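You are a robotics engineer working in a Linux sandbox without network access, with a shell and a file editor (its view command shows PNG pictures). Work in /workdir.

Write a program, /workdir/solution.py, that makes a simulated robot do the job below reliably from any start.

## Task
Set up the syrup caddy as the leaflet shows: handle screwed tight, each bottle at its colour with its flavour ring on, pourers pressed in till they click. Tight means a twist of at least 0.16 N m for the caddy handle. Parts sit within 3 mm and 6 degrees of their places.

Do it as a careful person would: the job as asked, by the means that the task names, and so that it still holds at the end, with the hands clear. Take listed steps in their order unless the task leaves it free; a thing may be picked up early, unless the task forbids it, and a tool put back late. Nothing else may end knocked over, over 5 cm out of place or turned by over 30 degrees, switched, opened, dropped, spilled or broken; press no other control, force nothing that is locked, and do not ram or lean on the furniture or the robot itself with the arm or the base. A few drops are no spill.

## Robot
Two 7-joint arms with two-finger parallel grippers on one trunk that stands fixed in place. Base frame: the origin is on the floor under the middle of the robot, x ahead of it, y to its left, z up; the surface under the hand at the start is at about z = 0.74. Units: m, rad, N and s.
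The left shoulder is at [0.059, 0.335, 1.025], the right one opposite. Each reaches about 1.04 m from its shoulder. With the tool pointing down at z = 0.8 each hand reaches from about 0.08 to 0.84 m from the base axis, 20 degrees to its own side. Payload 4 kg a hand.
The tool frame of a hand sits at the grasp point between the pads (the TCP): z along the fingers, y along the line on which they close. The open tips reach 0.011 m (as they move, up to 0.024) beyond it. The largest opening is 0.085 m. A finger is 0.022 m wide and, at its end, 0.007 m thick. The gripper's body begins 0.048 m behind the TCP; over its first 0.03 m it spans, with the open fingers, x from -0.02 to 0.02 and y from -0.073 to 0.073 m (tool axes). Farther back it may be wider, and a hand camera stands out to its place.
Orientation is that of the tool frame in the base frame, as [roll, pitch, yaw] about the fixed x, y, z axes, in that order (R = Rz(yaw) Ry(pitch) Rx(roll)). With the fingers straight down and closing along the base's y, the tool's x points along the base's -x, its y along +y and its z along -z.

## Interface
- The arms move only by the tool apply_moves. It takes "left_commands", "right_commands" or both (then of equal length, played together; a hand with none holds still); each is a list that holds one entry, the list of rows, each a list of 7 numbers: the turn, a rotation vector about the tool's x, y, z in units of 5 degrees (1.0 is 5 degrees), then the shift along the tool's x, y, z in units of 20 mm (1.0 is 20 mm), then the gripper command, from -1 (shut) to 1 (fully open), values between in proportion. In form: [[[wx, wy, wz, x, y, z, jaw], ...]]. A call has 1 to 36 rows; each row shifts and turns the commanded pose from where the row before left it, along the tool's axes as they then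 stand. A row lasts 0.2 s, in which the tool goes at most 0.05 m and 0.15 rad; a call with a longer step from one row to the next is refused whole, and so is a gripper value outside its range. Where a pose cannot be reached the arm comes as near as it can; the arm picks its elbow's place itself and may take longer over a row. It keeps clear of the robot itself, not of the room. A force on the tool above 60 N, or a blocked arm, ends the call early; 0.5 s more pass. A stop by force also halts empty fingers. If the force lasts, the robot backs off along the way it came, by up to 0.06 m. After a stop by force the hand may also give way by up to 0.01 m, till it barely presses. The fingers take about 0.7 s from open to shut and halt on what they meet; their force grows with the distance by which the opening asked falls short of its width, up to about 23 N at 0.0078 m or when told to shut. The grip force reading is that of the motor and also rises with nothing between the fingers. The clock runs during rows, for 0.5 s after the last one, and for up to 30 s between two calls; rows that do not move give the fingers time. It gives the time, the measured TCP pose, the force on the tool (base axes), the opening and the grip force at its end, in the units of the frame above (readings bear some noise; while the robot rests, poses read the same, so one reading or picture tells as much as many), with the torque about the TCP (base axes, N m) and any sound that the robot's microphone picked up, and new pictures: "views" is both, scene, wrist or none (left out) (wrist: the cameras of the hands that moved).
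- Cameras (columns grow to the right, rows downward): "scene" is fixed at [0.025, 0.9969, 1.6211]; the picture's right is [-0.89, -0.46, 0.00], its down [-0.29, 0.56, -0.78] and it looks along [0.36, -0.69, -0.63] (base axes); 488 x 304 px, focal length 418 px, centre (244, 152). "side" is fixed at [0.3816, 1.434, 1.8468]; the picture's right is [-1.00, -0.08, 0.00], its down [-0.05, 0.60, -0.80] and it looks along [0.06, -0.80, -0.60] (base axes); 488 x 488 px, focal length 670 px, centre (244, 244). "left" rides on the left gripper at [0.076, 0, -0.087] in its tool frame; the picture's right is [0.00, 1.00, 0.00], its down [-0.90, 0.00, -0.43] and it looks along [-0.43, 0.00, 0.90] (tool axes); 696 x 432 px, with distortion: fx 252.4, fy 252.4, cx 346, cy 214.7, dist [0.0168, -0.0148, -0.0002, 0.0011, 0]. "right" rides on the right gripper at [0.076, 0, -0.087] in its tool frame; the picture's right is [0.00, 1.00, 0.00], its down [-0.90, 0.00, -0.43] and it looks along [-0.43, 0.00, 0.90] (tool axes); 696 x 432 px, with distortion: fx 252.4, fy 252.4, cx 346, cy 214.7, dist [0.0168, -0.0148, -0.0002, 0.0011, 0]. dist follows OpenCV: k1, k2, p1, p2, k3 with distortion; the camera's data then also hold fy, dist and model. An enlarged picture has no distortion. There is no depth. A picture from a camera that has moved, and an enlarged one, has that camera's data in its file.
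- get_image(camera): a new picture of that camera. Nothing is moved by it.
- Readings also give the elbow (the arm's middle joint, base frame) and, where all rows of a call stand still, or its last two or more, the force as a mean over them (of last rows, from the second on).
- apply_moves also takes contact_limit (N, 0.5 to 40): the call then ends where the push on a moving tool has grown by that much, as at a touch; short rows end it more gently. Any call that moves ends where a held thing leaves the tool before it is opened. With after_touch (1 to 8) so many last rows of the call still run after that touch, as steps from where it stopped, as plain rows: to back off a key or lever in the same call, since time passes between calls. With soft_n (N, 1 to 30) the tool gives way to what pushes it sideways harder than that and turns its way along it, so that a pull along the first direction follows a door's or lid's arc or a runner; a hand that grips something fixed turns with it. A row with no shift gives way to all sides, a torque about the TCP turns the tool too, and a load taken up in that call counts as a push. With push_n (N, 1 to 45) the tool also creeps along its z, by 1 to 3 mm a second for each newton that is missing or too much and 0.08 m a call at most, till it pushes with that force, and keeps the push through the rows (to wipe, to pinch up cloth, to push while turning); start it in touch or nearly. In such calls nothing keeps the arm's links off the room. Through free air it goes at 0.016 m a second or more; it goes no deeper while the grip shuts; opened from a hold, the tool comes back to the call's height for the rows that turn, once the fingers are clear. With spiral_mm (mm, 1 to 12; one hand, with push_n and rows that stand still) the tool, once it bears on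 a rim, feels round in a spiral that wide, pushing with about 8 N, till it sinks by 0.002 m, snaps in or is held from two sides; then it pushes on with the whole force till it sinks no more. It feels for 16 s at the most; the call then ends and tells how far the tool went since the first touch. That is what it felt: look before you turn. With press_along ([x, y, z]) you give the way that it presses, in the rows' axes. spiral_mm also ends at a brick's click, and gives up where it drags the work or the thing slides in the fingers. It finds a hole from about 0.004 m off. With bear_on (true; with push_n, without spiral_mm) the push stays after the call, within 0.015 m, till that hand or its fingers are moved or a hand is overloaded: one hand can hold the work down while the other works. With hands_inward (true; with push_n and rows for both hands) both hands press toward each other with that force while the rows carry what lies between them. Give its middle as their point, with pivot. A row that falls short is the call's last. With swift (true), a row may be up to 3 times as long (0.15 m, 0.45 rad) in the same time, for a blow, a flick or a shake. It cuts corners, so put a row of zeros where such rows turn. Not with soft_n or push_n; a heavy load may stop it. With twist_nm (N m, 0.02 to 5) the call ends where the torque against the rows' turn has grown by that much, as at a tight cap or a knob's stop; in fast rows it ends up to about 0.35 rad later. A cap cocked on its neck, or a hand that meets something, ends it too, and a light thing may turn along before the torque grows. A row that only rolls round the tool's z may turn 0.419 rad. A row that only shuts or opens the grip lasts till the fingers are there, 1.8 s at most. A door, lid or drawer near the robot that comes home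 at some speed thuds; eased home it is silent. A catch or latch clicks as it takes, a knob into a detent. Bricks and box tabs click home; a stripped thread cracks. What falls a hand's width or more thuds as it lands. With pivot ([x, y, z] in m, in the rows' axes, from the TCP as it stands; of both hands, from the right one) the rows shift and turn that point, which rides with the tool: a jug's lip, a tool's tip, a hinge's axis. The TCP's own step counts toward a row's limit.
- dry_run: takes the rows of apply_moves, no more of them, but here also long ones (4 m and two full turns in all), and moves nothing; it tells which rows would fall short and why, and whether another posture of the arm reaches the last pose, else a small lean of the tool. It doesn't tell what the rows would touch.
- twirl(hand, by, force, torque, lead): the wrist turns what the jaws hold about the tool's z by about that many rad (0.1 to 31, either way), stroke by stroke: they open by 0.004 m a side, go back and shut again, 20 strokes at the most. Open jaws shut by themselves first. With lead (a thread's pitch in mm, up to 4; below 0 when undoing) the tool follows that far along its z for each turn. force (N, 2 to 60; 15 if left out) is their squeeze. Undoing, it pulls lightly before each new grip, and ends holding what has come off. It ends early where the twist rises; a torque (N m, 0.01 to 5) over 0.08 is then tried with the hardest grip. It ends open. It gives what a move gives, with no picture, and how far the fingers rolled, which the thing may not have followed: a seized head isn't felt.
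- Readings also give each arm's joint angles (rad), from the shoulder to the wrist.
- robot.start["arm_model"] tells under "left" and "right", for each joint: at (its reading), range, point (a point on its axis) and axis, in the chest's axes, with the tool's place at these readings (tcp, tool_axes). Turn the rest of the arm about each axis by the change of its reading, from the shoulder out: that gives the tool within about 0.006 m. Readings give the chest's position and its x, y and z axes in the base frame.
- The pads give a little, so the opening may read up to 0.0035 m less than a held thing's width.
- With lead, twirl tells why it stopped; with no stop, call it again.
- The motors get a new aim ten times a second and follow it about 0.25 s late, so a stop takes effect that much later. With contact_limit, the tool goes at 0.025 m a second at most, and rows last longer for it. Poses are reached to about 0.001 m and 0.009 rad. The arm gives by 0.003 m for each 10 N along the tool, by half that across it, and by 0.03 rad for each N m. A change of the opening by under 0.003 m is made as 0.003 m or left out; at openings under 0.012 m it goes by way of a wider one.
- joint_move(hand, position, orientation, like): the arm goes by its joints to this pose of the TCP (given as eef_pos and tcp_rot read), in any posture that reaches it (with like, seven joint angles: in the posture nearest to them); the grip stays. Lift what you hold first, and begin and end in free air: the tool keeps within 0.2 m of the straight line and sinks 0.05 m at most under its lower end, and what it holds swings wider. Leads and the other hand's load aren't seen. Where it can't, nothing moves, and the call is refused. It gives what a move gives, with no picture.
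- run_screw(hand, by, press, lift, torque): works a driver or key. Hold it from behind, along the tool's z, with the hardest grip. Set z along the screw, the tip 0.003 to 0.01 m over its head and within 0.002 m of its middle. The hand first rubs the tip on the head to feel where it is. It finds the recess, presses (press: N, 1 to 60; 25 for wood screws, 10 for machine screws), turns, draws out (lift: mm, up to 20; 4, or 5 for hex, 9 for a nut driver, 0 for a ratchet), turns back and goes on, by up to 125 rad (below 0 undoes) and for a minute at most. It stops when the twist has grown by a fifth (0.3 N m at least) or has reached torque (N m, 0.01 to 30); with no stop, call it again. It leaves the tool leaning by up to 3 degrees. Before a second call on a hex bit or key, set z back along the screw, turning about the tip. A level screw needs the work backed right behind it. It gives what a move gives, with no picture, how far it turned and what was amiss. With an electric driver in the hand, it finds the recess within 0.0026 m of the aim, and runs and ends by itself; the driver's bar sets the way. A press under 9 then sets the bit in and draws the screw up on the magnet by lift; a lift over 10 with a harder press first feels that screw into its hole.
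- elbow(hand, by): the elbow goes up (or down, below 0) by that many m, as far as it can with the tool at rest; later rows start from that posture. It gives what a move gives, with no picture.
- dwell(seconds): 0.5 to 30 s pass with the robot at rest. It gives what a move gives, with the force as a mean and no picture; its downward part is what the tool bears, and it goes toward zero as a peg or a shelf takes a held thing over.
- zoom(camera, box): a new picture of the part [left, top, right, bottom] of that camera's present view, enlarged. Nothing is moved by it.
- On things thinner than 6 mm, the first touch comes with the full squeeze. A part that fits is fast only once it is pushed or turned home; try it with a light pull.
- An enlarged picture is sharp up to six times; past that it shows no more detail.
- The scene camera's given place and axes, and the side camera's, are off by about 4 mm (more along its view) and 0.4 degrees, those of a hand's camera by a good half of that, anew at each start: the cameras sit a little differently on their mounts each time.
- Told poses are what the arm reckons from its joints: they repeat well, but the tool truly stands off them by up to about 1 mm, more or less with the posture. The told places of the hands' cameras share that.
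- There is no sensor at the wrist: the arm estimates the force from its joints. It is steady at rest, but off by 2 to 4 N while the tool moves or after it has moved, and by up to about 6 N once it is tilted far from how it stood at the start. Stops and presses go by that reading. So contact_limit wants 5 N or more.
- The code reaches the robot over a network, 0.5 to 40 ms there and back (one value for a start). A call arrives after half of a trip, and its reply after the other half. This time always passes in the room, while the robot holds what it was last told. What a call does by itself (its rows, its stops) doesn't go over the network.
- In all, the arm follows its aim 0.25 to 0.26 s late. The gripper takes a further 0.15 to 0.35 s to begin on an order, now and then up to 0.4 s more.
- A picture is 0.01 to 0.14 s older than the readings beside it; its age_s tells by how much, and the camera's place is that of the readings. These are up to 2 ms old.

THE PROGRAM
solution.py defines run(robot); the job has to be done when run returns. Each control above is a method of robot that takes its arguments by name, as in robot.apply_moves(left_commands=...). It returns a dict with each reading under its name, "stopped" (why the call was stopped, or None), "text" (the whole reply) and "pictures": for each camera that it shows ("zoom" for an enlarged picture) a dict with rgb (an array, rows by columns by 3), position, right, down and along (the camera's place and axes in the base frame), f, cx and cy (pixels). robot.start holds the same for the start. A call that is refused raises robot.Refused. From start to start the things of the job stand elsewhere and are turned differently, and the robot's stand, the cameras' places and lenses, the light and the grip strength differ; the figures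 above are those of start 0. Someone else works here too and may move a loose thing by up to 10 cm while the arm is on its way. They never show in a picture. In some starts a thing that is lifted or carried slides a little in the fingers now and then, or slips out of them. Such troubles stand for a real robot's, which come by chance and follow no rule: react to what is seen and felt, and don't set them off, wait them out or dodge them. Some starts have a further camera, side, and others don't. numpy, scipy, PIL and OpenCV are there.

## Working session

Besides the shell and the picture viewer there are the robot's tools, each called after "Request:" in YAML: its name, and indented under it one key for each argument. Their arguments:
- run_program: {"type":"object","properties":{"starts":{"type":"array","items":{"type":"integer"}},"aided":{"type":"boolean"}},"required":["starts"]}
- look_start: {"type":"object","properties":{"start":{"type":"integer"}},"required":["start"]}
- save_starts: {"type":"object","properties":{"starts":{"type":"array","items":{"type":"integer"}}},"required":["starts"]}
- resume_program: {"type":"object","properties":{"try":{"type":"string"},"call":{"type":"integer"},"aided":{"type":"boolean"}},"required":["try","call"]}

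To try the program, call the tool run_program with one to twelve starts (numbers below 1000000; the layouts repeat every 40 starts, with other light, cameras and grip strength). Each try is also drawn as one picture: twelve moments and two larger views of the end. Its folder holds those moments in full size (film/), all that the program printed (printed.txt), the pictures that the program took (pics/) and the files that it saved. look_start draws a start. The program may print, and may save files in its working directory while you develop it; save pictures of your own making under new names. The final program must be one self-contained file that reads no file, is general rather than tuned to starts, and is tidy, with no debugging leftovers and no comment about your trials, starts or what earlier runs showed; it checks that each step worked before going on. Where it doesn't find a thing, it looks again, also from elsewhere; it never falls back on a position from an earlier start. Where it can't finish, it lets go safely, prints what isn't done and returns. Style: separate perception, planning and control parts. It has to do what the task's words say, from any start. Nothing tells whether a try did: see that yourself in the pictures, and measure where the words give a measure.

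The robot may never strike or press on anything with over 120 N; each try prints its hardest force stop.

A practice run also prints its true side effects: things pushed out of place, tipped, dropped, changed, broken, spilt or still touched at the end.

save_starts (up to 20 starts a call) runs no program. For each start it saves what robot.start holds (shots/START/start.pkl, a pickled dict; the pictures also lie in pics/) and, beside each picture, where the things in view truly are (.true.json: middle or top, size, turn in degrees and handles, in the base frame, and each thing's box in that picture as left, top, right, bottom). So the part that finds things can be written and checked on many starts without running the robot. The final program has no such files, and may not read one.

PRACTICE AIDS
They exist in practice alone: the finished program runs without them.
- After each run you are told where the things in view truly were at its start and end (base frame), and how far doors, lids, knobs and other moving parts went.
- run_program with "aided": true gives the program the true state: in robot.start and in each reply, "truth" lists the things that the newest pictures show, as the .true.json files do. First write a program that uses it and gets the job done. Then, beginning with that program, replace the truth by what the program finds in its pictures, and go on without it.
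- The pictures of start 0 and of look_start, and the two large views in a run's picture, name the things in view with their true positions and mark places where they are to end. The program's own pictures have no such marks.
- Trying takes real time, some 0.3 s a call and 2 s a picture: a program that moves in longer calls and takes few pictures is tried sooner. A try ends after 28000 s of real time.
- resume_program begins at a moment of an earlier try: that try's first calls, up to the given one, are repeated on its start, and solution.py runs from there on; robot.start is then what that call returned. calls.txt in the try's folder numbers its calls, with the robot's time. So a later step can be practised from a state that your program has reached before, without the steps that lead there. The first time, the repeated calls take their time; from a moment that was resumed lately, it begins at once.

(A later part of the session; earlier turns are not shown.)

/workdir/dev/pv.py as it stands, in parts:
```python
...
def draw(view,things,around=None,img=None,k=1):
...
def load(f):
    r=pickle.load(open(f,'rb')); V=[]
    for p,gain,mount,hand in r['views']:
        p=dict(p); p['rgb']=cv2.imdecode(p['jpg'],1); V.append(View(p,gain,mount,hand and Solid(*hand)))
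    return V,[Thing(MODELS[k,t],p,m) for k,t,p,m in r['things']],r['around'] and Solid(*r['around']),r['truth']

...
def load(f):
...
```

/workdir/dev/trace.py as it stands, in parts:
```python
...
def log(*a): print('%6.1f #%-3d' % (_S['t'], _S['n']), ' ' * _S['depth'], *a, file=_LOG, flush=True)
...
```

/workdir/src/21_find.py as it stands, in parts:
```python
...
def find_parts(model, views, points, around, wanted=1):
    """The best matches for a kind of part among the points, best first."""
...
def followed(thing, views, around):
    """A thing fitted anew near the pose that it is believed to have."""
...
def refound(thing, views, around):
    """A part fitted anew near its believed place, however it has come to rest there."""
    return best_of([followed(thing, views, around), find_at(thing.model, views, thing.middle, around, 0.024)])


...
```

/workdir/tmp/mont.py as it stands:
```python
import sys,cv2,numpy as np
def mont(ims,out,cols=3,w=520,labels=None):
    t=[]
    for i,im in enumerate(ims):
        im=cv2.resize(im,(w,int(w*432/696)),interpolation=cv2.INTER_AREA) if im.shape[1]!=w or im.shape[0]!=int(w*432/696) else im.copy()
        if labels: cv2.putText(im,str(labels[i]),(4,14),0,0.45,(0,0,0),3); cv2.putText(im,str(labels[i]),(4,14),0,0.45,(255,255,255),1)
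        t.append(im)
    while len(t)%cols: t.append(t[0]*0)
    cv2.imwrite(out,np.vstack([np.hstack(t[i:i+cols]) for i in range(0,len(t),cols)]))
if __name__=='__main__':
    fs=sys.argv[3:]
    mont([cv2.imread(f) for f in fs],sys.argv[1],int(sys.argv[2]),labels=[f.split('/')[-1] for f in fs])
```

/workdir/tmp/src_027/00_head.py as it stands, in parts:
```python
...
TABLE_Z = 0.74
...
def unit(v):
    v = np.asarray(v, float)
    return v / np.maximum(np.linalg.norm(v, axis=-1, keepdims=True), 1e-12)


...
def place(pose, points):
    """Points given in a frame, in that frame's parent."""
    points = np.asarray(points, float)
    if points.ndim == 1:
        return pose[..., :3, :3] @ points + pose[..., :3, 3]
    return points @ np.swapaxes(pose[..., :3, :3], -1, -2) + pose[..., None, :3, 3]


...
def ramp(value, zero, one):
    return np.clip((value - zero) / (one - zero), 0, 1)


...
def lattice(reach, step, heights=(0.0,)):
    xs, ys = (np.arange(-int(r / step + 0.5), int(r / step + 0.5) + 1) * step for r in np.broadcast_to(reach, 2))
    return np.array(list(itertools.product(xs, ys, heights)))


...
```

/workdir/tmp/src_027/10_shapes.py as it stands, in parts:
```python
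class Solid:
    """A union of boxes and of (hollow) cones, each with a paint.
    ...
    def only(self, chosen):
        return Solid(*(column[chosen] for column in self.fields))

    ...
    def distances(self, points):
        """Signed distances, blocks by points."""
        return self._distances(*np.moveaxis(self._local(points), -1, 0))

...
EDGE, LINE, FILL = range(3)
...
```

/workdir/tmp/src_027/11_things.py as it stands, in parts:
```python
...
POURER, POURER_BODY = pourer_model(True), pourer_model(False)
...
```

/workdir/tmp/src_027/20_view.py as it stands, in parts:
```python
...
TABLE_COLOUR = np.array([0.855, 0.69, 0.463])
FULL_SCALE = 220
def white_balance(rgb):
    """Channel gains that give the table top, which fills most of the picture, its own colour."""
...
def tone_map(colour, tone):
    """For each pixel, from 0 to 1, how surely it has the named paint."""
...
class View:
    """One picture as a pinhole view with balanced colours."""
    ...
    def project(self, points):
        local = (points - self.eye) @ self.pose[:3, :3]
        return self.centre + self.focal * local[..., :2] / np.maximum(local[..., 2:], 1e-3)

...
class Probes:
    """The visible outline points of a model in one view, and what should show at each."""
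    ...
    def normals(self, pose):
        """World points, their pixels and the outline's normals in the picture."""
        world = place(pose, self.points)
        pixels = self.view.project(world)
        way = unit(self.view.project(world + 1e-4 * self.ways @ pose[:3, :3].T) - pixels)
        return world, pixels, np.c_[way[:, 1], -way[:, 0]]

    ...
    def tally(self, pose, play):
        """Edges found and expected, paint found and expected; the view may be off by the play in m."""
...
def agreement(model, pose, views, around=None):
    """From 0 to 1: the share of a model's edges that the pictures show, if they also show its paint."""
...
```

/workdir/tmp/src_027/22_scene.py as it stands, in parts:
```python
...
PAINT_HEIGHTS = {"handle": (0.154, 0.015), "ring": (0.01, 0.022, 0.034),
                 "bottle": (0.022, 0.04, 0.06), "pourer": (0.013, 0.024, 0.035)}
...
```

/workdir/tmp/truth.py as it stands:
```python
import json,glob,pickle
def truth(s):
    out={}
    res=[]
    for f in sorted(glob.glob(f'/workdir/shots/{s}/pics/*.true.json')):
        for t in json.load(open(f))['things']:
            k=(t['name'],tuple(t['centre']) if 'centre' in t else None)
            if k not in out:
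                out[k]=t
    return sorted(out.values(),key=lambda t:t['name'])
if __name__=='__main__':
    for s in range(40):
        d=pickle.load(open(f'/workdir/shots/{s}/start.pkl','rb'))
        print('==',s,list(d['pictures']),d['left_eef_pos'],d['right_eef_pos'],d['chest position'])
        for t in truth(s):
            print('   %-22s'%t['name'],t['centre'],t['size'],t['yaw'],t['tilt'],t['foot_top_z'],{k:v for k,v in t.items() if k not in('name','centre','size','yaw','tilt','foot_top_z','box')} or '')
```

View /workdir/runs/027_start30/film.png

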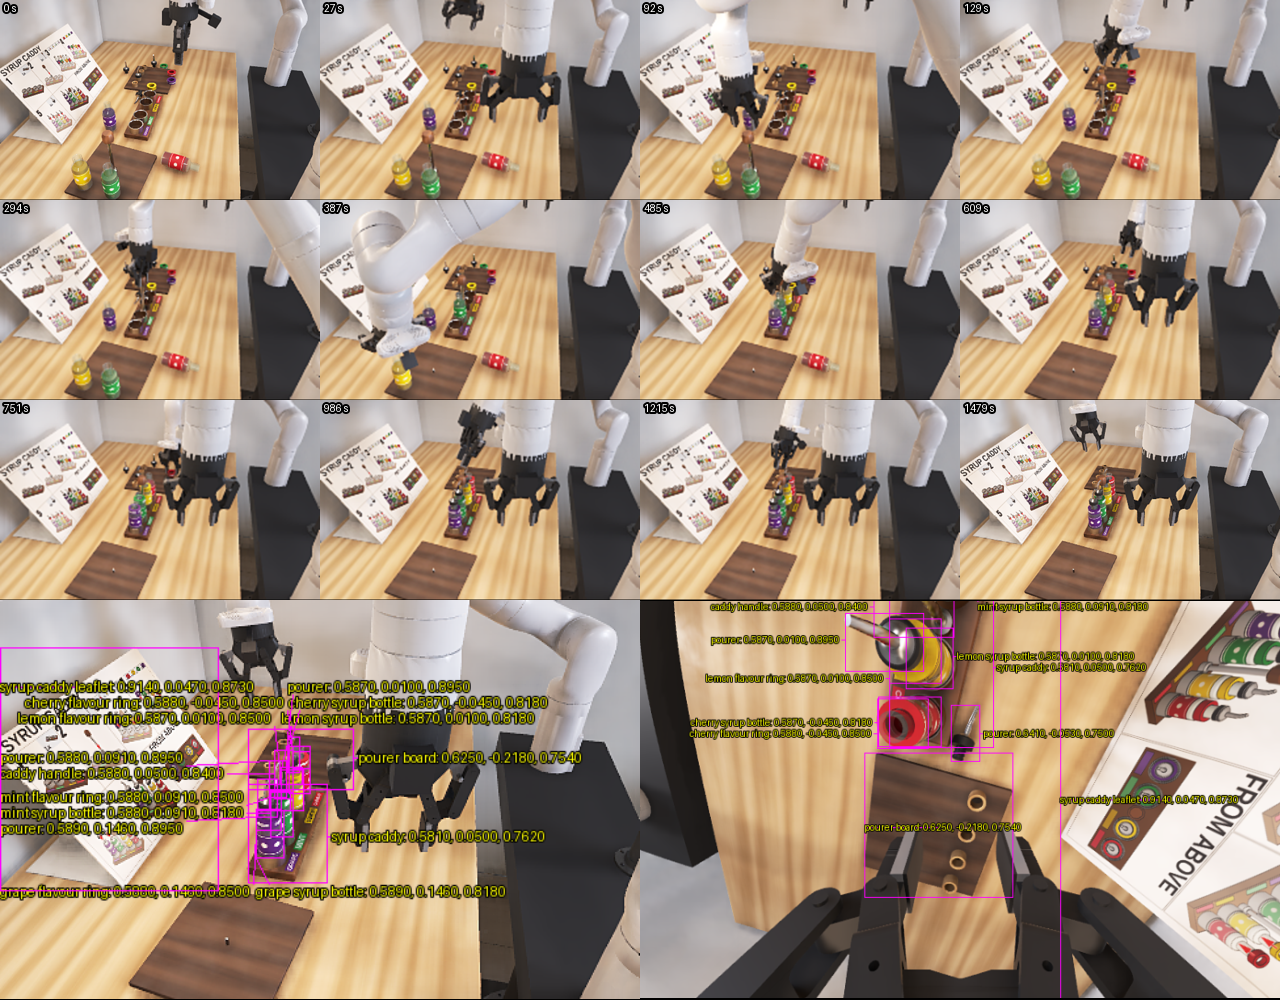

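```bash
cd /workdir; export OMP_NUM_THREADS=1 OPENBLAS_NUM_THREADS=1; cat > tmp/t32.py <<'EOF'
exec(open('/workdir/dev/pv.py').read())
V,T,A,tr=load('./runs/027_start24/fits/558_refound.pkl')
ims=[];tn=[]
for v in V:
    p=Probes(POURER_BODY,T[1].pose,v,A); print(p.tally(T[1].pose,0.001))
    ims.append(cv2.resize(draw(v,[(POURER_BODY,T[1].pose)],A),None,fx=0.75,fy=0.75,interpolation=cv2.INTER_AREA))
    t=tone_map(cv2.GaussianBlur(v.colour,(0,0),0.7)/FULL_SCALE,'black'); tn.append(cv2.resize(np.dstack([t*255]*3).astype(np.uint8),None,fx=0.75,fy=0.75))
    c=v.project(place(T[1].pose,np.array([0,0,0.022])+0.0148*unit((v.eye-T[1].middle)*(1,1,0)))).astype(int); print(v.colour[c[1],c[0]]/FULL_SCALE)
cv2.imwrite('tmp/m.png',np.vstack([np.hstack(ims),np.hstack(tn)]))
print([r[1] for r in pickle.load(open('./runs/027_start24/fits/558_refound.pkl','rb'))['views']])
EOF
python3 tmp/t32.py; grep "pourer.*_close_look\|_close_look pourer" runs/027_start24/log.txt | cut -c1-130 | head -24
```

```text
(np.float64(87.55283470411185), np.float64(89.8234298159582), np.float32(7.581818), np.int64(121))
[0.2591 0.1909 0.1636]
(np.float64(86.74575175150645), np.float64(89.79148038171093), np.float32(9.027272), np.int64(121))
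[0.2636 0.1955 0.1682]
(np.float64(59.47144459604916), np.float64(97.87852682077008), np.float32(4.2090907), np.int64(128))
[0.2273 0.1682 0.1455]
[array([0.8465, 0.7566, 0.74  ]), array([0.8465, 0.7566, 0.74  ]), array([0.8465, 0.7566, 0.74  ])]
  89.5 #26    = _close_look pourer 2 pourer/bla m0.95 [ 0.7845 -0.4097  0.7765] t0 h-50 ERR[2.5 0.3 0.5] t0 y-52 
 117.5 #30    = _close_look pourer 3 pourer/bla m0.88 [ 0.7497 -0.1625  0.7876] t0 h-158 ERR[1.7 0.5 0.6] t0 y202 
 144.5 #34    = _close_look pourer 4 pourer/bla m0.95 [ 0.8332 -0.2657  0.7764] t0 h-179 ERR[2.2 0.3 0.4] t0 y182 
 832.0 #304   = _close_look pourer 3 pourer/bla m0.88 [ 0.7498 -0.1626  0.7876] t0 h-158 ERR[1.8 0.4 0.6] t0 y202 
 893.2 #330   = _close_look pourer 3 pourer/bla m0.75 [0.6387 0.04   0.8975] t0 h1 ERR[ 1.7 -0.   2.5] t0 y1 
 916.5 #334   = _close_look pourer 2 pourer/bla m0.95 [ 0.7842 -0.4097  0.7764] t0 h-50 ERR[2.2 0.3 0.4] t0 y-52 
 983.1 #361   = _close_look pourer 2 pourer/bla m0.49 [ 0.6406 -0.0407  0.895 ] t6 h21 ERR[ 2.6 -0.7  0. ] t0 y-2 (2.6s)
1009.5 #377   = _close_look pourer 2 pourer/bla m0.73 [ 0.6393 -0.0381  0.8963] t0 h-22 ERR[2.3 0.9 1.3] t0 y-23 
1043.8 #395   = _close_look pourer 2 pourer/bla m0.32 [ 0.6389 -0.0396  0.8965] t0 h2 ERR[1.9 0.4 1.5] t0 y-1 (1.8s)
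1063.3 #403   = _close_look pourer 2 pourer/bla m0.87 [ 0.6392 -0.0398  0.8963] t0 h1 ERR[2.2 0.2 1.3] t0 y-1 
1089.9 #407   = _close_look pourer 4 pourer/bla m0.95 [ 0.8334 -0.2654  0.7764] t0 h-179 ERR[2.4 0.6 0.4] t0 y182 
1139.2 #434   = _close_look pourer 4 pourer/bla m0.66 [0.6395 0.0968 0.8976] t0 h-127 ERR[ 1.5 -0.2  2.6] t0 y232 
1185.4 #456   = _close_look pourer 4 pourer/bla m0.95 [0.6375 0.0963 0.8955] t0 h-2 ERR[0.5 0.3 0.5] t0 y-2 
1220.5 #461   = _close_look pourer 1 pourer/bla m0.51 [ 0.6949 -0.4105  0.7517] t110 h-80 ERR[1.9 0.5 0.7] t110 y248 
1342.4 #510   = _close_look pourer 1 pourer/bla m0.44 [ 0.6399 -0.0955  0.8959] t0 h144 ERR[ 1.9 -0.5  0.9] t0 y145 (2.0s)
1391.4 #530   = _close_look pourer 1 pourer/bla m0.68 [ 0.6386 -0.0945  0.8962] t0 h26 ERR[1.6 0.5 1.2] t0 y25 
1431.7 #548   = _close_look pourer 1 pourer/bla m0.67 [ 0.6394 -0.0944  0.896 ] t0 h0 ERR[1.4 0.6 1. ] t0 y-1 
1454.6 #558   = _close_look pourer 2 pourer/bla m0.20 [ 0.6392 -0.0395  0.8962] t0 h0 ERR[1.2 0.5 1.2] t0 y-1 (1.6s)
1483.9 #568   = _close_look pourer 2 pourer/bla m0.28 [ 0.6395 -0.0398  0.8962] t0 h3 ERR[1.5 0.2 1.2] t0 y-1 (1.6s)
1503.6 #574   = _close_look pourer 4 pourer/bla m0.81 [0.6384 0.0968 0.8962] t0 h-1 ERR[ 1.4 -0.2  1.2] t0 y-2 (1.8s)
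1521.4 #580   = _close_look pourer 1 pourer/bla m0.30 [ 0.6397 -0.0942  0.8963] t1 h-0 ERR[1.7 0.8 1.3] t0 y-1 (1.5s)
1550.3 #590   = _close_look pourer 1 pourer/bla m0.22 [ 0.6396 -0.0942  0.8965] t0 h1 ERR[1.6 0.8 1.5] t0 y-1 (1.6s)
1580.6 #600   = _close_look pourer 3 pourer/bla m0.42 [0.6388 0.0404 0.8979] t0 h1 ERR[1.8 0.4 2.9] t0 y1 (2.0s)
1605.6 #606   = _close_look pourer 2 pourer/bla m0.23 [ 0.6401 -0.0416  0.8953] t4 h-0 ERR[ 2.1 -1.6  0.3] t0 y-1 (1.5s)
```

View /workdir/tmp/m.png

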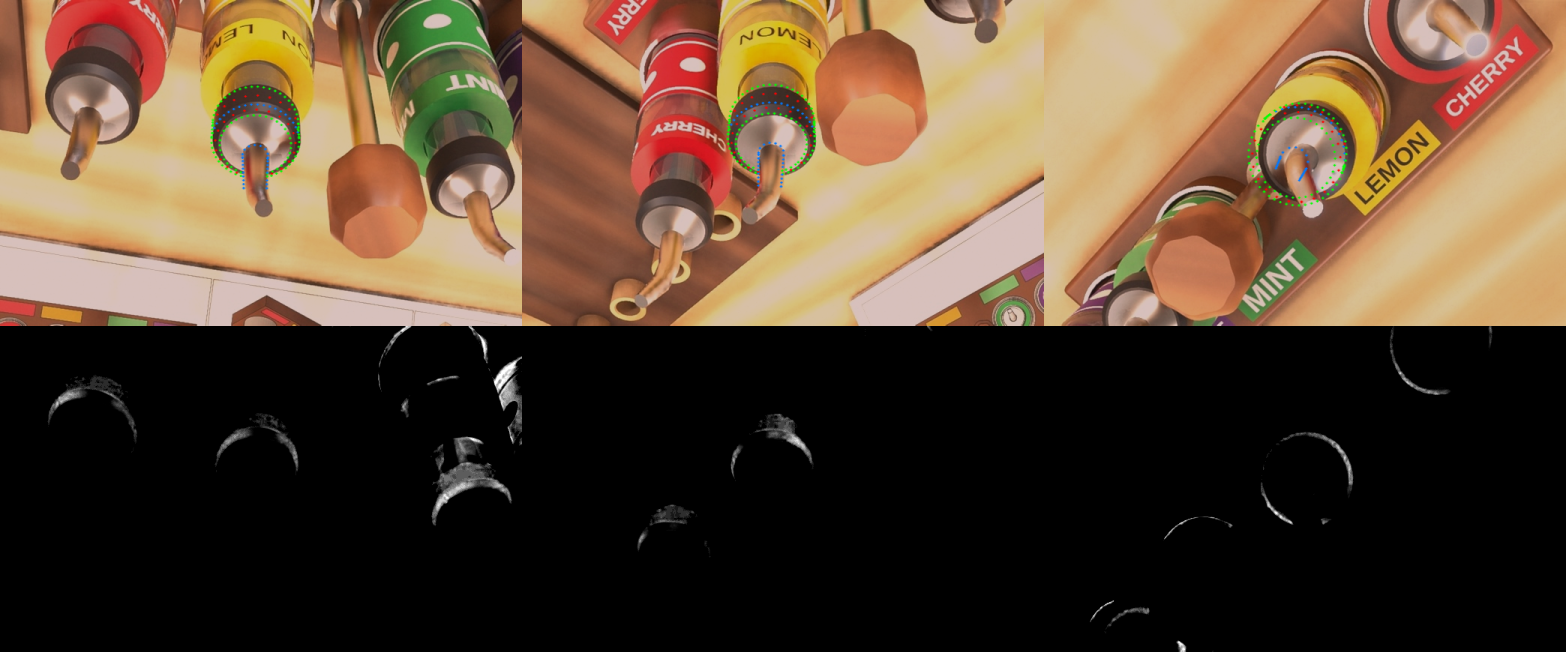

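```bash
cd /workdir; export OMP_NUM_THREADS=1 OPENBLAS_NUM_THREADS=1; cat > tmp/t38.py <<'EOF'
exec(open('/workdir/dev/pv.py').read())
def wb2(rgb):
    pixels = rgb[::3, ::3].reshape(-1, 3) / 255 + 0.01
    warm = pixels[(pixels[:, 0] > 1.3 * pixels[:, 2]) & (pixels[:, 0] < 1.5 * pixels[:, 1])]
    plain = warm[warm[:, 0] < 0.97]
    if len(plain) < 500:
        return np.ones(3)
    lit, plain = (np.median(p[p[:, 1] > 0.75 * np.percentile(p[:, 1], 80)], axis=0) for p in (warm, plain))
    return TABLE_COLOUR / plain * plain[1] / lit[1]
if __name__=='__main__':
  for d in sorted(glob.glob('runs/02[07]_start*')):
    r=pickle.load(open(sorted(glob.glob(d+'/fits/*survey.pkl'))[0],'rb'))
    out=[]
    for vs in (r['views'][:4],r['views'][4:]):
        ims=[cv2.imdecode(v[0]['jpg'],1) for v in vs]
        a=np.median([white_balance(i) for i in ims],0); b=np.median([wb2(i) for i in ims],0)
        out.append('%s -> %s clip %.2f'%(a.round(2),b.round(2),np.mean([(i[...,0]>250).mean() for i in ims])))
    print(d[5:],' | '.join(out))
EOF
python3 tmp/t38.py
```

```text
020_start10 [0.86 0.85 0.86] -> [0.8  0.85 0.88] clip 0.35 | [1.02 1.08 1.12] -> [1.01 1.08 1.12] clip 0.01
020_start12 [0.9  0.88 0.84] -> [0.88 0.88 0.86] clip 0.15 | [1.01 1.05 1.08] -> [1.01 1.05 1.09] clip 0.04
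020_start13 [0.98 0.97 0.92] -> [0.98 0.97 0.92] clip 0.00 | [1.14 1.14 1.1 ] -> [1.14 1.14 1.1 ] clip 0.00
020_start14 [0.95 0.91 0.91] -> [0.95 0.91 0.91] clip 0.01 | [1.02 1.04 1.06] -> [1.02 1.04 1.06] clip 0.01
020_start15 [1.04 1.03 0.96] -> [1.04 1.03 0.96] clip 0.01 | [1.03 1.06 1.01] -> [1.03 1.06 1.01] clip 0.03
020_start16 [0.85 0.76 0.73] -> [0.69 0.76 0.67] clip 0.68 | [0.89 0.9  0.92] -> [0.86 0.9  0.94] clip 0.19
020_start18 [0.86 0.78 0.78] -> [0.78 0.78 0.81] clip 0.39 | [0.94 0.91 0.93] -> [0.92 0.91 0.93] clip 0.11
020_start20 [0.95 0.94 0.93] -> [0.95 0.94 0.93] clip 0.07 | [0.97 1.   0.99] -> [0.96 1.   1.  ] clip 0.14
020_start3 [0.86 0.8  0.74] -> [0.82 0.8  0.79] clip 0.39 | [1.03 1.01 0.99] -> [1.03 1.01 0.99] clip 0.00
020_start4 [0.85 0.77 0.74] -> [0.74 0.77 0.77] clip 0.62 | [0.95 0.92 0.91] -> [0.95 0.92 0.91] clip 0.04
020_start5 [0.94 0.86 0.77] -> [0.94 0.86 0.77] clip 0.03 | [0.87 0.87 0.82] -> [0.83 0.87 0.83] clip 0.39
020_start7 [0.95 0.91 0.89] -> [0.95 0.91 0.89] clip 0.01 | [0.94 0.92 0.91] -> [0.94 0.92 0.91] clip 0.12
027_start21 [0.96 0.96 0.9 ] -> [0.96 0.96 0.9 ] clip 0.10 | [1.04 1.08 1.04] -> [1.04 1.08 1.04] clip 0.04
027_start22 [0.92 0.9  0.89] -> [0.91 0.9  0.9 ] clip 0.11 | [0.94 1.05 1.14] -> [0.93 1.05 1.15] clip 0.06
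027_start24 [0.92 0.85 0.82] -> [0.92 0.85 0.83] clip 0.05 | [0.88 0.88 0.87] -> [0.84 0.88 0.9 ] clip 0.40
027_start27 [0.88 0.85 0.87] -> [0.86 0.85 0.89] clip 0.26 | [0.97 0.93 0.96] -> [0.97 0.93 0.96] clip 0.02
027_start29 [0.94 0.91 0.89] -> [0.94 0.91 0.89] clip 0.01 | [0.98 1.01 1.02] -> [0.97 1.01 1.02] clip 0.04
027_start30 [0.94 0.9  0.81] -> [0.94 0.9  0.81] clip 0.07 | [1.07 1.06 0.98] -> [1.07 1.06 0.98] clip 0.00
027_start31 [0.96 0.96 0.92] -> [0.96 0.96 0.92] clip 0.01 | [1.06 1.02 1.  ] -> [1.06 1.02 1.  ] clip 0.00
027_start32 [0.94 0.91 0.9 ] -> [0.94 0.91 0.91] clip 0.03 | [1.1  1.09 1.1 ] -> [1.1  1.09 1.1 ] clip 0.00
027_start33 [0.96 0.94 0.92] -> [0.96 0.94 0.92] clip 0.01 | [1.05 1.   0.97] -> [1.05 1.   0.97] clip 0.00
027_start34 [1.   1.02 1.05] -> [1.   1.02 1.05] clip 0.01 | [1.02 1.09 1.12] -> [1.02 1.09 1.13] clip 0.03
027_start35 [1.12 1.14 1.15] -> [1.12 1.14 1.15] clip 0.00 | [1.13 1.24 1.26] -> [1.13 1.24 1.26] clip 0.04
027_start36 [0.89 0.82 0.76] -> [0.87 0.82 0.79] clip 0.26 | [0.89 0.88 0.89] -> [0.85 0.88 0.92] clip 0.27
```

```bash
cd /workdir; export OMP_NUM_THREADS=1 OPENBLAS_NUM_THREADS=1; cat > tmp/t39.py <<'EOF'
exec(open('/workdir/tmp/t38.py').read().replace("__name__=='__main__'","0"))
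d='runs/027_start24'
last=None; ims=[]
for f in sorted(glob.glob(d+'/fits/*.pkl')):
    r=pickle.load(open(f,'rb'))
    for v in r['views']:
        if v[0]['f']<420:
            i=cv2.imdecode(v[0]['jpg'],1); key=hash(v[0]['jpg'].tobytes())
            if key in [k for k,_ in ims]: continue
            ims.append((key,i)); print(f[-16:],v[2][:3,3].round(4),v[1].round(2),white_balance(i).round(2),wb2(i).round(2),'clip %.2f'%(i[...,0]>250).mean())
I=[cv2.resize(i[...,::-1],None,fx=0.45,fy=0.45,interpolation=cv2.INTER_AREA) for _,i in ims[:12]]
cv2.imwrite('tmp/m.png',np.vstack([np.hstack(I[k:k+4]) for k in (0,4,8)]))
EOF
python3 tmp/t39.py
```

```text
022_followed.pkl [-0.0018  0.0001  0.0002] [0.93 0.85 0.81] [0.91 0.81 0.75] [0.9  0.81 0.75] clip 0.01
022_followed.pkl [ 0.0017 -0.0006  0.0031] [0.85 0.79 0.77] [0.85 0.75 0.73] [0.66 0.75 0.68] clip 0.72
s/022_survey.pkl [-0.0018  0.0001  0.0002] [0.96 0.89 0.86] [0.97 0.92 0.92] [0.97 0.92 0.92] clip 0.02
s/022_survey.pkl [-0.0018  0.0001  0.0002] [0.95 0.89 0.88] [0.94 0.9  0.89] [0.94 0.9  0.89] clip 0.08
s/022_survey.pkl [-0.0018  0.0001  0.0002] [0.94 0.89 0.86] [0.89 0.79 0.74] [0.87 0.79 0.76] clip 0.11
s/022_survey.pkl [ 0.0017 -0.0006  0.0031] [0.85 0.82 0.81] [0.9  0.93 0.94] [0.87 0.93 0.95] clip 0.29
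s/022_survey.pkl [ 0.0017 -0.0006  0.0031] [0.88 0.88 0.88] [0.92 0.94 0.96] [0.89 0.94 0.96] clip 0.20
s/022_survey.pkl [ 0.0017 -0.0006  0.0031] [0.86 0.82 0.81] [0.86 0.82 0.81] [0.81 0.82 0.86] clip 0.40
054_followed.pkl [-0.0018  0.0001  0.0002] [0.94 0.89 0.86] [0.86 0.77 0.72] [0.82 0.77 0.77] clip 0.43
its/094_held.pkl [-0.0018  0.0001  0.0002] [0.94 0.89 0.86] [0.89 0.81 0.78] [0.88 0.81 0.8 ] clip 0.12
its/183_held.pkl [ 0.0017 -0.0006  0.0031] [0.86 0.82 0.81] [0.85 0.74 0.7 ] [0.65 0.74 0.66] clip 0.68
244_followed.pkl [ 0.0017 -0.0006  0.0031] [0.86 0.82 0.81] [0.85 0.76 0.74] [0.71 0.76 0.74] clip 0.73
349_followed.pkl [ 0.0017 -0.0006  0.0031] [0.86 0.82 0.81] [0.85 0.76 0.73] [0.73 0.76 0.72] clip 0.73
399_followed.pkl [ 0.0017 -0.0006  0.0031] [0.85 0.82 0.81] [0.85 0.73 0.71] [0.64 0.73 0.65] clip 0.60
552_followed.pkl [ 0.0017 -0.0006  0.0031] [0.85 0.79 0.77] [0.85 0.75 0.74] [0.66 0.75 0.69] clip 0.62
552_followed.pkl [ 0.0017 -0.0006  0.0031] [0.85 0.76 0.74] [0.85 0.75 0.72] [0.66 0.75 0.67] clip 0.58
562_followed.pkl [ 0.0017 -0.0006  0.0031] [0.85 0.75 0.74] [0.85 0.72 0.7 ] [0.63 0.72 0.64] clip 0.60
584_followed.pkl [ 0.0017 -0.0006  0.0031] [0.85 0.75 0.74] [0.85 0.75 0.72] [0.66 0.75 0.67] clip 0.59
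594_followed.pkl [ 0.0017 -0.0006  0.0031] [0.85 0.75 0.74] [0.85 0.71 0.7 ] [0.63 0.71 0.64] clip 0.65
594_followed.pkl [ 0.0017 -0.0006  0.0031] [0.85 0.75 0.73] [0.85 0.71 0.7 ] [0.63 0.71 0.64] clip 0.60
610_followed.pkl [ 0.0017 -0.0006  0.0031] [0.85 0.75 0.72] [0.85 0.71 0.7 ] [0.62 0.71 0.63] clip 0.61
630_followed.pkl [ 0.0017 -0.0006  0.0031] [0.85 0.74 0.72] [0.85 0.72 0.7 ] [0.64 0.72 0.65] clip 0.60
```

View /workdir/tmp/m.png

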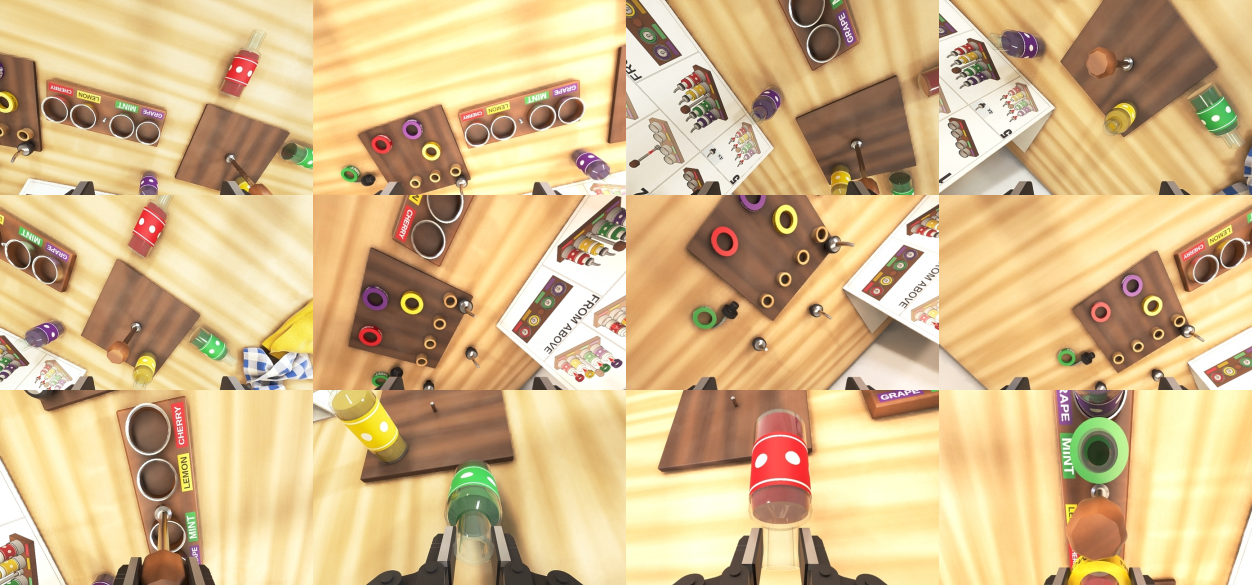

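```bash
cd /workdir; export OMP_NUM_THREADS=1 OPENBLAS_NUM_THREADS=1; cat > tmp/t40.py <<'EOF'
exec(open('/workdir/dev/pv.py').read())
def wb2(rgb):
    pixels = rgb[::3, ::3].reshape(-1, 3) / 255 + 0.01
    warm = pixels[(pixels[:, 0] > 1.3 * pixels[:, 2]) & (pixels[:, 0] < 1.5 * pixels[:, 1])]
    if len(warm) < 500: return None
    lit = warm[warm[:, 1] > 0.7 * np.percentile(warm[:, 1], 80)]
    plain = lit[lit[:, 0] < 0.98]
    if len(plain) < 300: return None
    plain = np.median(plain, axis=0)
    return TABLE_COLOUR / plain * plain[1] / np.median(lit[:, 1])
OUT={}
for d in sorted(glob.glob('runs/02[07]_start*')):
    r=pickle.load(open(sorted(glob.glob(d+'/fits/*survey.pkl'))[0],'rb'))
    G={}
    for v in r['views']: G.setdefault(v[2].tobytes(),[]).append(wb2(cv2.imdecode(v[0]['jpg'],1)))
    G={k:np.median([x for x in g if x is not None],0) for k,g in G.items()}
    cols=[]; 
    for f in sorted(glob.glob(d+'/fits/*refound.pkl')):
        r=pickle.load(open(f,'rb'))
        if r['things'][1][0]!='pourer' or r['things'][1][3]<0.19: continue
        pose=r['things'][1][2]; A=Solid(*r['around'])
        if not any(t['name']=='pourer' and np.linalg.norm(place(pose,0.036*Z)-t['centre'])<0.006 for t in r['truth']): continue
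        for p,gain,mount,hand in r['views']:
            p=dict(p); p['rgb']=cv2.imdecode(p['jpg'],1); v=View(p,np.ones(3),mount,Solid(*hand))
            pr=Probes(POURER_BODY,pose,v,A); fill=pr.roles==FILL
            if fill.sum()<5: continue
            px=pr.normals(pose)[1][fill].round().astype(int)
            c=cv2.GaussianBlur(p['rgb'],(0,0),0.7)[px[:,1],px[:,0]]/255
            cols.append((np.median(c,0),gain,G[mount.tobytes()],pose[2,3]>0.84))
    OUT[d]=cols,G
    old=np.array([c*g for c,g,n,_ in cols]); new=np.array([c*n for c,g,n,_ in cols])
    s=lambda a:'top %.2f/%.2f ptp %.3f/%.3f'%(*np.percentile(a.max(1),[50,90]),*np.percentile(np.ptp(a,axis=1),[50,90]))
    print(d[5:],[g.round(2) for g in G.values()],len(cols),'old',s(old),'| new',s(new),np.median(new,0).round(3),flush=True)
pickle.dump(OUT,open('tmp/cols.pkl','wb'))
EOF
python3 tmp/t40.py | sed 's/array//g'
```

```text
020_start10 [([0.81, 0.85, 0.9 ]), ([1.03, 1.1 , 1.15])] 24 old top 0.17/0.20 ptp 0.042/0.058 | new top 0.18/0.20 ptp 0.043/0.055 [0.178 0.151 0.133]
020_start12 [([0.89, 0.88, 0.86]), ([1.01, 1.07, 1.09])] 34 old top 0.22/0.25 ptp 0.063/0.083 | new top 0.22/0.25 ptp 0.059/0.080 [0.218 0.185 0.159]
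020_start13 [([0.98, 0.97, 0.93]), ([1.15, 1.18, 1.13])] 21 old top 0.20/0.22 ptp 0.048/0.062 | new top 0.21/0.23 ptp 0.046/0.062 [0.207 0.181 0.155]
020_start14 [([0.95, 0.91, 0.91]), ([1.03, 1.06, 1.08])] 16 old top 0.19/0.22 ptp 0.046/0.062 | new top 0.19/0.23 ptp 0.045/0.060 [0.191 0.164 0.144]
020_start15 [([1.05, 1.03, 0.96]), ([1.05, 1.09, 1.04])] 22 old top 0.20/0.22 ptp 0.036/0.054 | new top 0.20/0.22 ptp 0.035/0.054 [0.201 0.176 0.16 ]
020_start16 [([0.74, 0.76, 0.75]), ([0.88, 0.91, 0.95])] 31 old top 0.24/0.28 ptp 0.085/0.099 | new top 0.22/0.25 ptp 0.056/0.065 [0.22  0.192 0.16 ]
020_start18 [([0.81, 0.78, 0.82]), ([0.93, 0.92, 0.95])] 28 old top 0.22/0.24 ptp 0.073/0.085 | new top 0.22/0.24 ptp 0.064/0.078 [0.22  0.182 0.156]
020_start20 [([0.95, 0.95, 0.94]), ([0.97, 1.01, 1.01])] 20 old top 0.21/0.23 ptp 0.052/0.062 | new top 0.22/0.24 ptp 0.052/0.062 [0.217 0.193 0.163]
020_start3 [([0.83, 0.8 , 0.79]), ([1.03, 1.03, 1.01])] 20 old top 0.22/0.27 ptp 0.071/0.085 | new top 0.21/0.28 ptp 0.066/0.077 [0.214 0.178 0.153]
020_start4 [([0.76, 0.77, 0.78]), ([0.95, 0.93, 0.92])] 22 old top 0.21/0.24 ptp 0.055/0.070 | new top 0.22/0.25 ptp 0.055/0.068 [0.217 0.181 0.16 ]
020_start5 [([0.94, 0.86, 0.78]), ([0.85, 0.88, 0.84])] 18 old top 0.23/0.25 ptp 0.058/0.068 | new top 0.22/0.25 ptp 0.051/0.063 [0.222 0.2   0.17 ]
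020_start7 [([0.95, 0.91, 0.9 ]), ([0.95, 0.93, 0.93])] 22 old top 0.21/0.22 ptp 0.064/0.077 | new top 0.21/0.22 ptp 0.059/0.071 [0.212 0.172 0.145]
027_start21 [([0.96, 0.97, 0.91]), ([1.05, 1.1 , 1.06])] 22 old top 0.22/0.25 ptp 0.057/0.068 | new top 0.22/0.25 ptp 0.056/0.068 [0.222 0.189 0.17 ]
027_start22 [([0.91, 0.9 , 0.91]), ([0.93, 1.06, 1.15])] 22 old top 0.19/0.22 ptp 0.063/0.082 | new top 0.19/0.22 ptp 0.063/0.080 [0.19  0.156 0.128]
027_start24 [([0.92, 0.85, 0.83]), ([0.85, 0.88, 0.91])] 92 old top 0.30/0.46 ptp 0.102/0.174 | new top 0.30/0.46 ptp 0.070/0.113 [0.299 0.26  0.229]
027_start27 [([0.87, 0.85, 0.89]), ([0.97, 0.95, 0.98])] 18 old top 0.20/0.23 ptp 0.060/0.077 | new top 0.20/0.23 ptp 0.062/0.076 [0.204 0.165 0.138]
027_start29 [([0.94, 0.91, 0.9 ]), ([0.99, 1.03, 1.04])] 20 old top 0.19/0.22 ptp 0.051/0.060 | new top 0.20/0.23 ptp 0.052/0.062 [0.202 0.17  0.147]
027_start30 [([0.94, 0.9 , 0.81]), ([1.08, 1.07, 0.99])] 58 old top 0.18/0.22 ptp 0.053/0.070 | new top 0.19/0.24 ptp 0.047/0.064 [0.19  0.16  0.138]
027_start31 [([0.97, 0.97, 0.92]), ([1.07, 1.05, 1.02])] 18 old top 0.20/0.21 ptp 0.042/0.052 | new top 0.20/0.22 ptp 0.040/0.052 [0.2   0.175 0.156]
027_start32 [([0.94, 0.91, 0.91]), ([1.11, 1.1 , 1.11])] 24 old top 0.24/0.27 ptp 0.063/0.075 | new top 0.24/0.27 ptp 0.064/0.076 [0.24  0.202 0.175]
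027_start33 [([0.97, 0.95, 0.92]), ([1.06, 1.02, 0.98])] 26 old top 0.24/0.27 ptp 0.060/0.072 | new top 0.24/0.26 ptp 0.059/0.072 [0.238 0.198 0.173]
027_start34 [([1.  , 1.03, 1.06]), ([1.04, 1.11, 1.15])] 20 old top 0.19/0.23 ptp 0.057/0.072 | new top 0.20/0.23 ptp 0.059/0.072 [0.197 0.161 0.132]
027_start35 [([1.13, 1.15, 1.17]), ([1.15, 1.28, 1.3 ])] 18 old top 0.19/0.25 ptp 0.049/0.072 | new top 0.20/0.26 ptp 0.047/0.069 [0.199 0.172 0.148]
027_start36 [([0.88, 0.82, 0.78]), ([0.86, 0.89, 0.92])] 24 old top 0.22/0.26 ptp 0.073/0.087 | new top 0.22/0.25 ptp 0.060/0.075 [0.216 0.174 0.152]
```

```bash
cd /workdir; export OMP_NUM_THREADS=1 OPENBLAS_NUM_THREADS=1; cat > tmp/t41.py <<'EOF'
exec(open('/workdir/dev/pv.py').read())
OUT=pickle.load(open('tmp/cols.pkl','rb')); old_tone=tone_map
def mk(a,b,c,d):
    def f(colour,tone):
        if tone!='black': return old_tone(colour,tone)
        l=np.log(colour+0.03); return ramp(colour.max(-1),a,b)*ramp(np.ptp(l,axis=-1),c,d)
    return f
VAR={'old':(old_tone,False),'A':(mk(0.5,0.3,0.55,0.35),True),'B':(mk(0.44,0.28,0.5,0.3),True)}
def views(r,G,new):
    V=[]
    for p,gain,mount,hand in r['views']:
        p=dict(p); p['rgb']=cv2.imdecode(p['jpg'],1); V.append(View(p,G[mount.tobytes()] if new else gain,mount,Solid(*hand)))
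    return V
for d in sorted(OUT):
    G=OUT[d][1]; line=d[5:]
    for nm,(tone_map,new) in VAR.items():
        r=pickle.load(open(sorted(glob.glob(d+'/fits/*survey.pkl'))[0],'rb')); V=views(r,G,new)
        f0=[f for f in sorted(glob.glob(d+'/fits/*refound.pkl')) if pickle.load(open(f,'rb'))['things'][0][0]=='handle'][0]
        A=Solid(*pickle.load(open(f0,'rb'))['around'])
        P=[np.array(t['centre']) for f in sorted(glob.glob(d+'/fits/*.pkl')) for t in pickle.load(open(f,'rb'))['truth'] if t['name']=='pourer' and t['centre'][2]<0.8]
        keep=np.min([np.linalg.norm(A.centres-p,axis=1) for p in np.unique(np.round(P,3),axis=0)],0)>0.04
        A=A.only(keep|~np.isin(A.paints,('black','steel')))
        c=pickle.load(open(sorted(glob.glob(d+'/fits/*followed.pkl'))[0],'rb'))['things'][1][2][:3,3]
        pts=lattice((0.4,0.52),0.005,PAINT_HEIGHTS['pourer'])+(*c[:2],TABLE_Z); pts=pts[pts[:,0]>c[0]-0.34]
        pts=pts[A.only(np.isin(A.paints,('white','label'))).distances(pts).min(0)>0.01]
        L=find_parts(POURER_BODY,V,pts,A,4)
        ok=[min(np.linalg.norm(place(l.pose,0.036*Z)-p) for p in P)<0.012 for l in L]
        ms=[]
        for f in sorted(glob.glob(d+'/fits/*refound.pkl')):
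            r=pickle.load(open(f,'rb'))
            if r['things'][1][0]!='pourer' or r['things'][1][3]<0.19: continue
            pose=r['things'][1][2]
            if not any(t['name']=='pourer' and np.linalg.norm(place(pose,0.036*Z)-t['centre'])<0.006 for t in r['truth']): continue
            ms.append(agreement(POURER_BODY,pose,views(r,G,new),Solid(*r['around'])))
        line+=' | %s n%d lo %.2f false %.2f close %.2f/%.2f'%(nm,sum(ok),min([l.match for l,o in zip(L,ok) if o]),max([l.match for l,o in zip(L,ok) if not o]+[0]),np.min(ms),np.median(ms))
    print(line,flush=True)
EOF
timeout 570 python3 tmp/t41.py
```

```text
020_start10 | old n4 lo 0.61 false 0.36 close 0.86/0.94 | A n2 lo 0.84 false 0.51 close 0.86/0.94 | B n3 lo 0.67 false 0.58 close 0.86/0.94
020_start12 | old n4 lo 0.35 false 0.43 close 0.89/0.94 | A n3 lo 0.74 false 0.51 close 0.90/0.94 | B n4 lo 0.55 false 0.36 close 0.90/0.94
020_start13 | old n4 lo 0.72 false 0.37 close 0.88/0.95 | A n3 lo 0.83 false 0.46 close 0.88/0.95 | B n4 lo 0.80 false 0.49 close 0.88/0.95
020_start14 | old n4 lo 0.75 false 0.00 close 0.89/0.94 | A n4 lo 0.76 false 0.20 close 0.89/0.94 | B n4 lo 0.75 false 0.01 close 0.89/0.94
020_start15 | old n4 lo 0.73 false 0.40 close 0.87/0.94 | A n4 lo 0.73 false 0.32 close 0.88/0.94 | B n4 lo 0.73 false 0.27 close 0.88/0.94
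020_start16 | old n4 lo 0.47 false 0.40 close 0.53/0.91 | A n3 lo 0.83 false 0.52 close 0.66/0.92 | B n4 lo 0.65 false 0.52 close 0.66/0.92
020_start18 | old n4 lo 0.26 false 0.37 close 0.86/0.94 | A n4 lo 0.57 false 0.42 close 0.87/0.94 | B n4 lo 0.40 false 0.47 close 0.87/0.94
020_start20 | old n4 lo 0.52 false 0.33 close 0.92/0.94 | A n2 lo 0.81 false 0.51 close 0.92/0.94 | B n4 lo 0.57 false 0.44 close 0.92/0.94
020_start3 | old n4 lo 0.65 false 0.30 close 0.85/0.94 | A n4 lo 0.79 false 0.53 close 0.85/0.94 | B n4 lo 0.67 false 0.50 close 0.85/0.94
020_start4 | old n4 lo 0.74 false 0.33 close 0.88/0.95 | A n4 lo 0.58 false 0.21 close 0.88/0.94 | B n4 lo 0.60 false 0.22 close 0.88/0.94
020_start5 | old n4 lo 0.52 false 0.47 close 0.87/0.94 | A n4 lo 0.79 false 0.37 close 0.87/0.95 | B n4 lo 0.79 false 0.43 close 0.87/0.95
020_start7 | old n4 lo 0.27 false 0.20 close 0.88/0.94 | A n3 lo 0.78 false 0.38 close 0.88/0.94 | B n4 lo 0.45 false 0.26 close 0.88/0.94
027_start21 | old n4 lo 0.50 false 0.54 close 0.84/0.94 | A n3 lo 0.72 false 0.37 close 0.84/0.94 | B n4 lo 0.57 false 0.34 close 0.84/0.94
027_start22 | old n4 lo 0.52 false 0.22 close 0.85/0.94 | A n4 lo 0.41 false 0.42 close 0.85/0.94 | B n3 lo 0.54 false 0.33 close 0.85/0.94
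027_start24 | old n4 lo 0.41 false 0.24 close 0.16/0.48 | A n4 lo 0.74 false 0.43 close 0.69/0.94 | B n4 lo 0.63 false 0.51 close 0.69/0.94
027_start27 | old n4 lo 0.62 false 0.38 close 0.93/0.95 | A n4 lo 0.85 false 0.57 close 0.93/0.95 | B n4 lo 0.68 false 0.57 close 0.93/0.95
027_start29 | old n4 lo 0.63 false 0.28 close 0.92/0.94 | A n3 lo 0.80 false 0.44 close 0.92/0.94 | B n3 lo 0.64 false 0.42 close 0.92/0.94
027_start30 | old n4 lo 0.65 false 0.32 close 0.84/0.86 | A n4 lo 0.76 false 0.40 close 0.84/0.87 | B n4 lo 0.74 false 0.38 close 0.84/0.87
027_start31 | old n4 lo 0.75 false 0.05 close 0.83/0.93 | A n4 lo 0.78 false 0.21 close 0.84/0.94 | B n4 lo 0.78 false 0.30 close 0.84/0.94
027_start32 | old n4 lo 0.56 false 0.00 close 0.82/0.93 | A n4 lo 0.67 false 0.13 close 0.82/0.93 | B n4 lo 0.61 false 0.08 close 0.82/0.93
027_start33 | old n3 lo 0.67 false 0.26 close 0.88/0.94 | A n3 lo 0.70 false 0.48 close 0.88/0.94 | B n4 lo 0.69 false 0.36 close 0.88/0.94
027_start34 | old n4 lo 0.53 false 0.40 close 0.90/0.94 | A n3 lo 0.77 false 0.54 close 0.90/0.94 | B n3 lo 0.71 false 0.43 close 0.90/0.94
027_start35 | old n4 lo 0.63 false 0.38 close 0.83/0.91 | A n3 lo 0.68 false 0.43 close 0.83/0.91 | B n4 lo 0.66 false 0.49 close 0.83/0.91
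027_start36 | old n4 lo 0.35 false 0.35 close 0.86/0.93 | A n4 lo 0.69 false 0.51 close 0.86/0.94 | B n4 lo 0.51 false 0.41 close 0.86/0.94
```

```bash
cd /workdir; export OMP_NUM_THREADS=1 OPENBLAS_NUM_THREADS=1; python3 - <<'EOF'
s=open('tmp/t41.py').read()
s=s.replace("VAR={'old':(old_tone,False),'A':(mk(0.5,0.3,0.55,0.35),True),'B':(mk(0.44,0.28,0.5,0.3),True)}","""def mix(w,*a):
    g=mk(*a)
    return lambda c,t: old_tone(c,t) if t!='black' else np.maximum(old_tone(c,t),w*g(c,t))
VAR={'N':(old_tone,True),'C':(mix(0.5,0.5,0.35,0.5,0.35),True),'D':(mix(0.4,0.55,0.4,0.5,0.35),True)}""")
open('tmp/t41.py','w').write(s)
EOF
timeout 578 python3 tmp/t41.py
```

```text
020_start10 | N n4 lo 0.59 false 0.33 close 0.86/0.94 | C n4 lo 0.66 false 0.41 close 0.86/0.94 | D n4 lo 0.68 false 0.33 close 0.86/0.94
020_start12 | N n4 lo 0.40 false 0.49 close 0.90/0.94 | C n4 lo 0.53 false 0.53 close 0.90/0.94 | D n4 lo 0.52 false 0.53 close 0.90/0.94
020_start13 | N n4 lo 0.72 false 0.35 close 0.88/0.95 | C n3 lo 0.83 false 0.77 close 0.88/0.95 | D n3 lo 0.83 false 0.77 close 0.88/0.95
020_start14 | N n4 lo 0.75 false 0.00 close 0.89/0.94 | C n4 lo 0.76 false 0.16 close 0.89/0.94 | D n4 lo 0.76 false 0.01 close 0.89/0.94
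020_start15 | N n4 lo 0.73 false 0.37 close 0.88/0.94 | C n4 lo 0.73 false 0.37 close 0.88/0.94 | D n4 lo 0.72 false 0.29 close 0.88/0.94
020_start16 | N n4 lo 0.58 false 0.51 close 0.66/0.92 | C n3 lo 0.79 false 0.52 close 0.66/0.92 | D n3 lo 0.79 false 0.54 close 0.66/0.92
020_start18 | N n4 lo 0.29 false 0.50 close 0.87/0.94 | C n4 lo 0.41 false 0.59 close 0.87/0.94 | D n4 lo 0.41 false 0.59 close 0.87/0.94
020_start20 | N n4 lo 0.49 false 0.32 close 0.92/0.94 | C n4 lo 0.58 false 0.45 close 0.92/0.94 | D n4 lo 0.59 false 0.43 close 0.92/0.94
020_start3 | N n4 lo 0.54 false 0.25 close 0.85/0.94 | C n4 lo 0.56 false 0.32 close 0.85/0.94 | D n4 lo 0.57 false 0.31 close 0.85/0.94
020_start4 | N n4 lo 0.74 false 0.33 close 0.88/0.94 | C n4 lo 0.59 false 0.23 close 0.88/0.94 | D n4 lo 0.75 false 0.13 close 0.88/0.94
020_start5 | N n4 lo 0.68 false 0.53 close 0.87/0.95 | C n4 lo 0.80 false 0.54 close 0.87/0.95 | D n4 lo 0.80 false 0.54 close 0.87/0.95
020_start7 | N n4 lo 0.33 false 0.22 close 0.88/0.94 | C n4 lo 0.43 false 0.26 close 0.88/0.94 | D n4 lo 0.43 false 0.30 close 0.88/0.94
027_start21 | N n4 lo 0.44 false 0.54 close 0.84/0.94 | C n4 lo 0.55 false 0.54 close 0.84/0.94 | D n4 lo 0.57 false 0.55 close 0.84/0.94
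027_start22 | N n4 lo 0.63 false 0.24 close 0.85/0.94 | C n4 lo 0.74 false 0.32 close 0.85/0.94 | D n4 lo 0.74 false 0.31 close 0.85/0.94
027_start24 | N n4 lo 0.50 false 0.53 close 0.61/0.91 | C n4 lo 0.69 false 0.49 close 0.69/0.94 | D n4 lo 0.70 false 0.59 close 0.69/0.94
027_start27 | N n4 lo 0.58 false 0.36 close 0.93/0.95 | C n4 lo 0.70 false 0.49 close 0.93/0.95 | D n4 lo 0.71 false 0.48 close 0.93/0.95
027_start29 | N n4 lo 0.64 false 0.27 close 0.92/0.94 | C n4 lo 0.74 false 0.40 close 0.92/0.94 | D n4 lo 0.75 false 0.41 close 0.92/0.94
027_start30 | N n4 lo 0.64 false 0.33 close 0.84/0.87 | C n4 lo 0.75 false 0.29 close 0.84/0.87 | D n4 lo 0.75 false 0.30 close 0.84/0.87
027_start31 | N n4 lo 0.76 false 0.05 close 0.84/0.94 | C n4 lo 0.77 false 0.25 close 0.84/0.94 | D n4 lo 0.78 false 0.27 close 0.84/0.94
027_start32 | N n4 lo 0.56 false 0.00 close 0.82/0.93 | C n4 lo 0.62 false 0.10 close 0.82/0.93 | D n4 lo 0.62 false 0.11 close 0.82/0.93
027_start33 | N n3 lo 0.69 false 0.42 close 0.88/0.94 | C n4 lo 0.62 false 0.37 close 0.88/0.94 | D n4 lo 0.65 false 0.35 close 0.88/0.94
027_start34 | N n4 lo 0.52 false 0.44 close 0.90/0.94 | C n4 lo 0.63 false 0.37 close 0.90/0.94 | D n4 lo 0.63 false 0.51 close 0.90/0.94
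027_start35 | N n4 lo 0.67 false 0.34 close 0.83/0.91 | C n4 lo 0.68 false 0.42 close 0.83/0.91 | D n4 lo 0.69 false 0.44 close 0.83/0.91
027_start36 | N n4 lo 0.44 false 0.53 close 0.86/0.94 | C n4 lo 0.56 false 0.51 close 0.86/0.94 | D n4 lo 0.57 false 0.57 close 0.86/0.94
```

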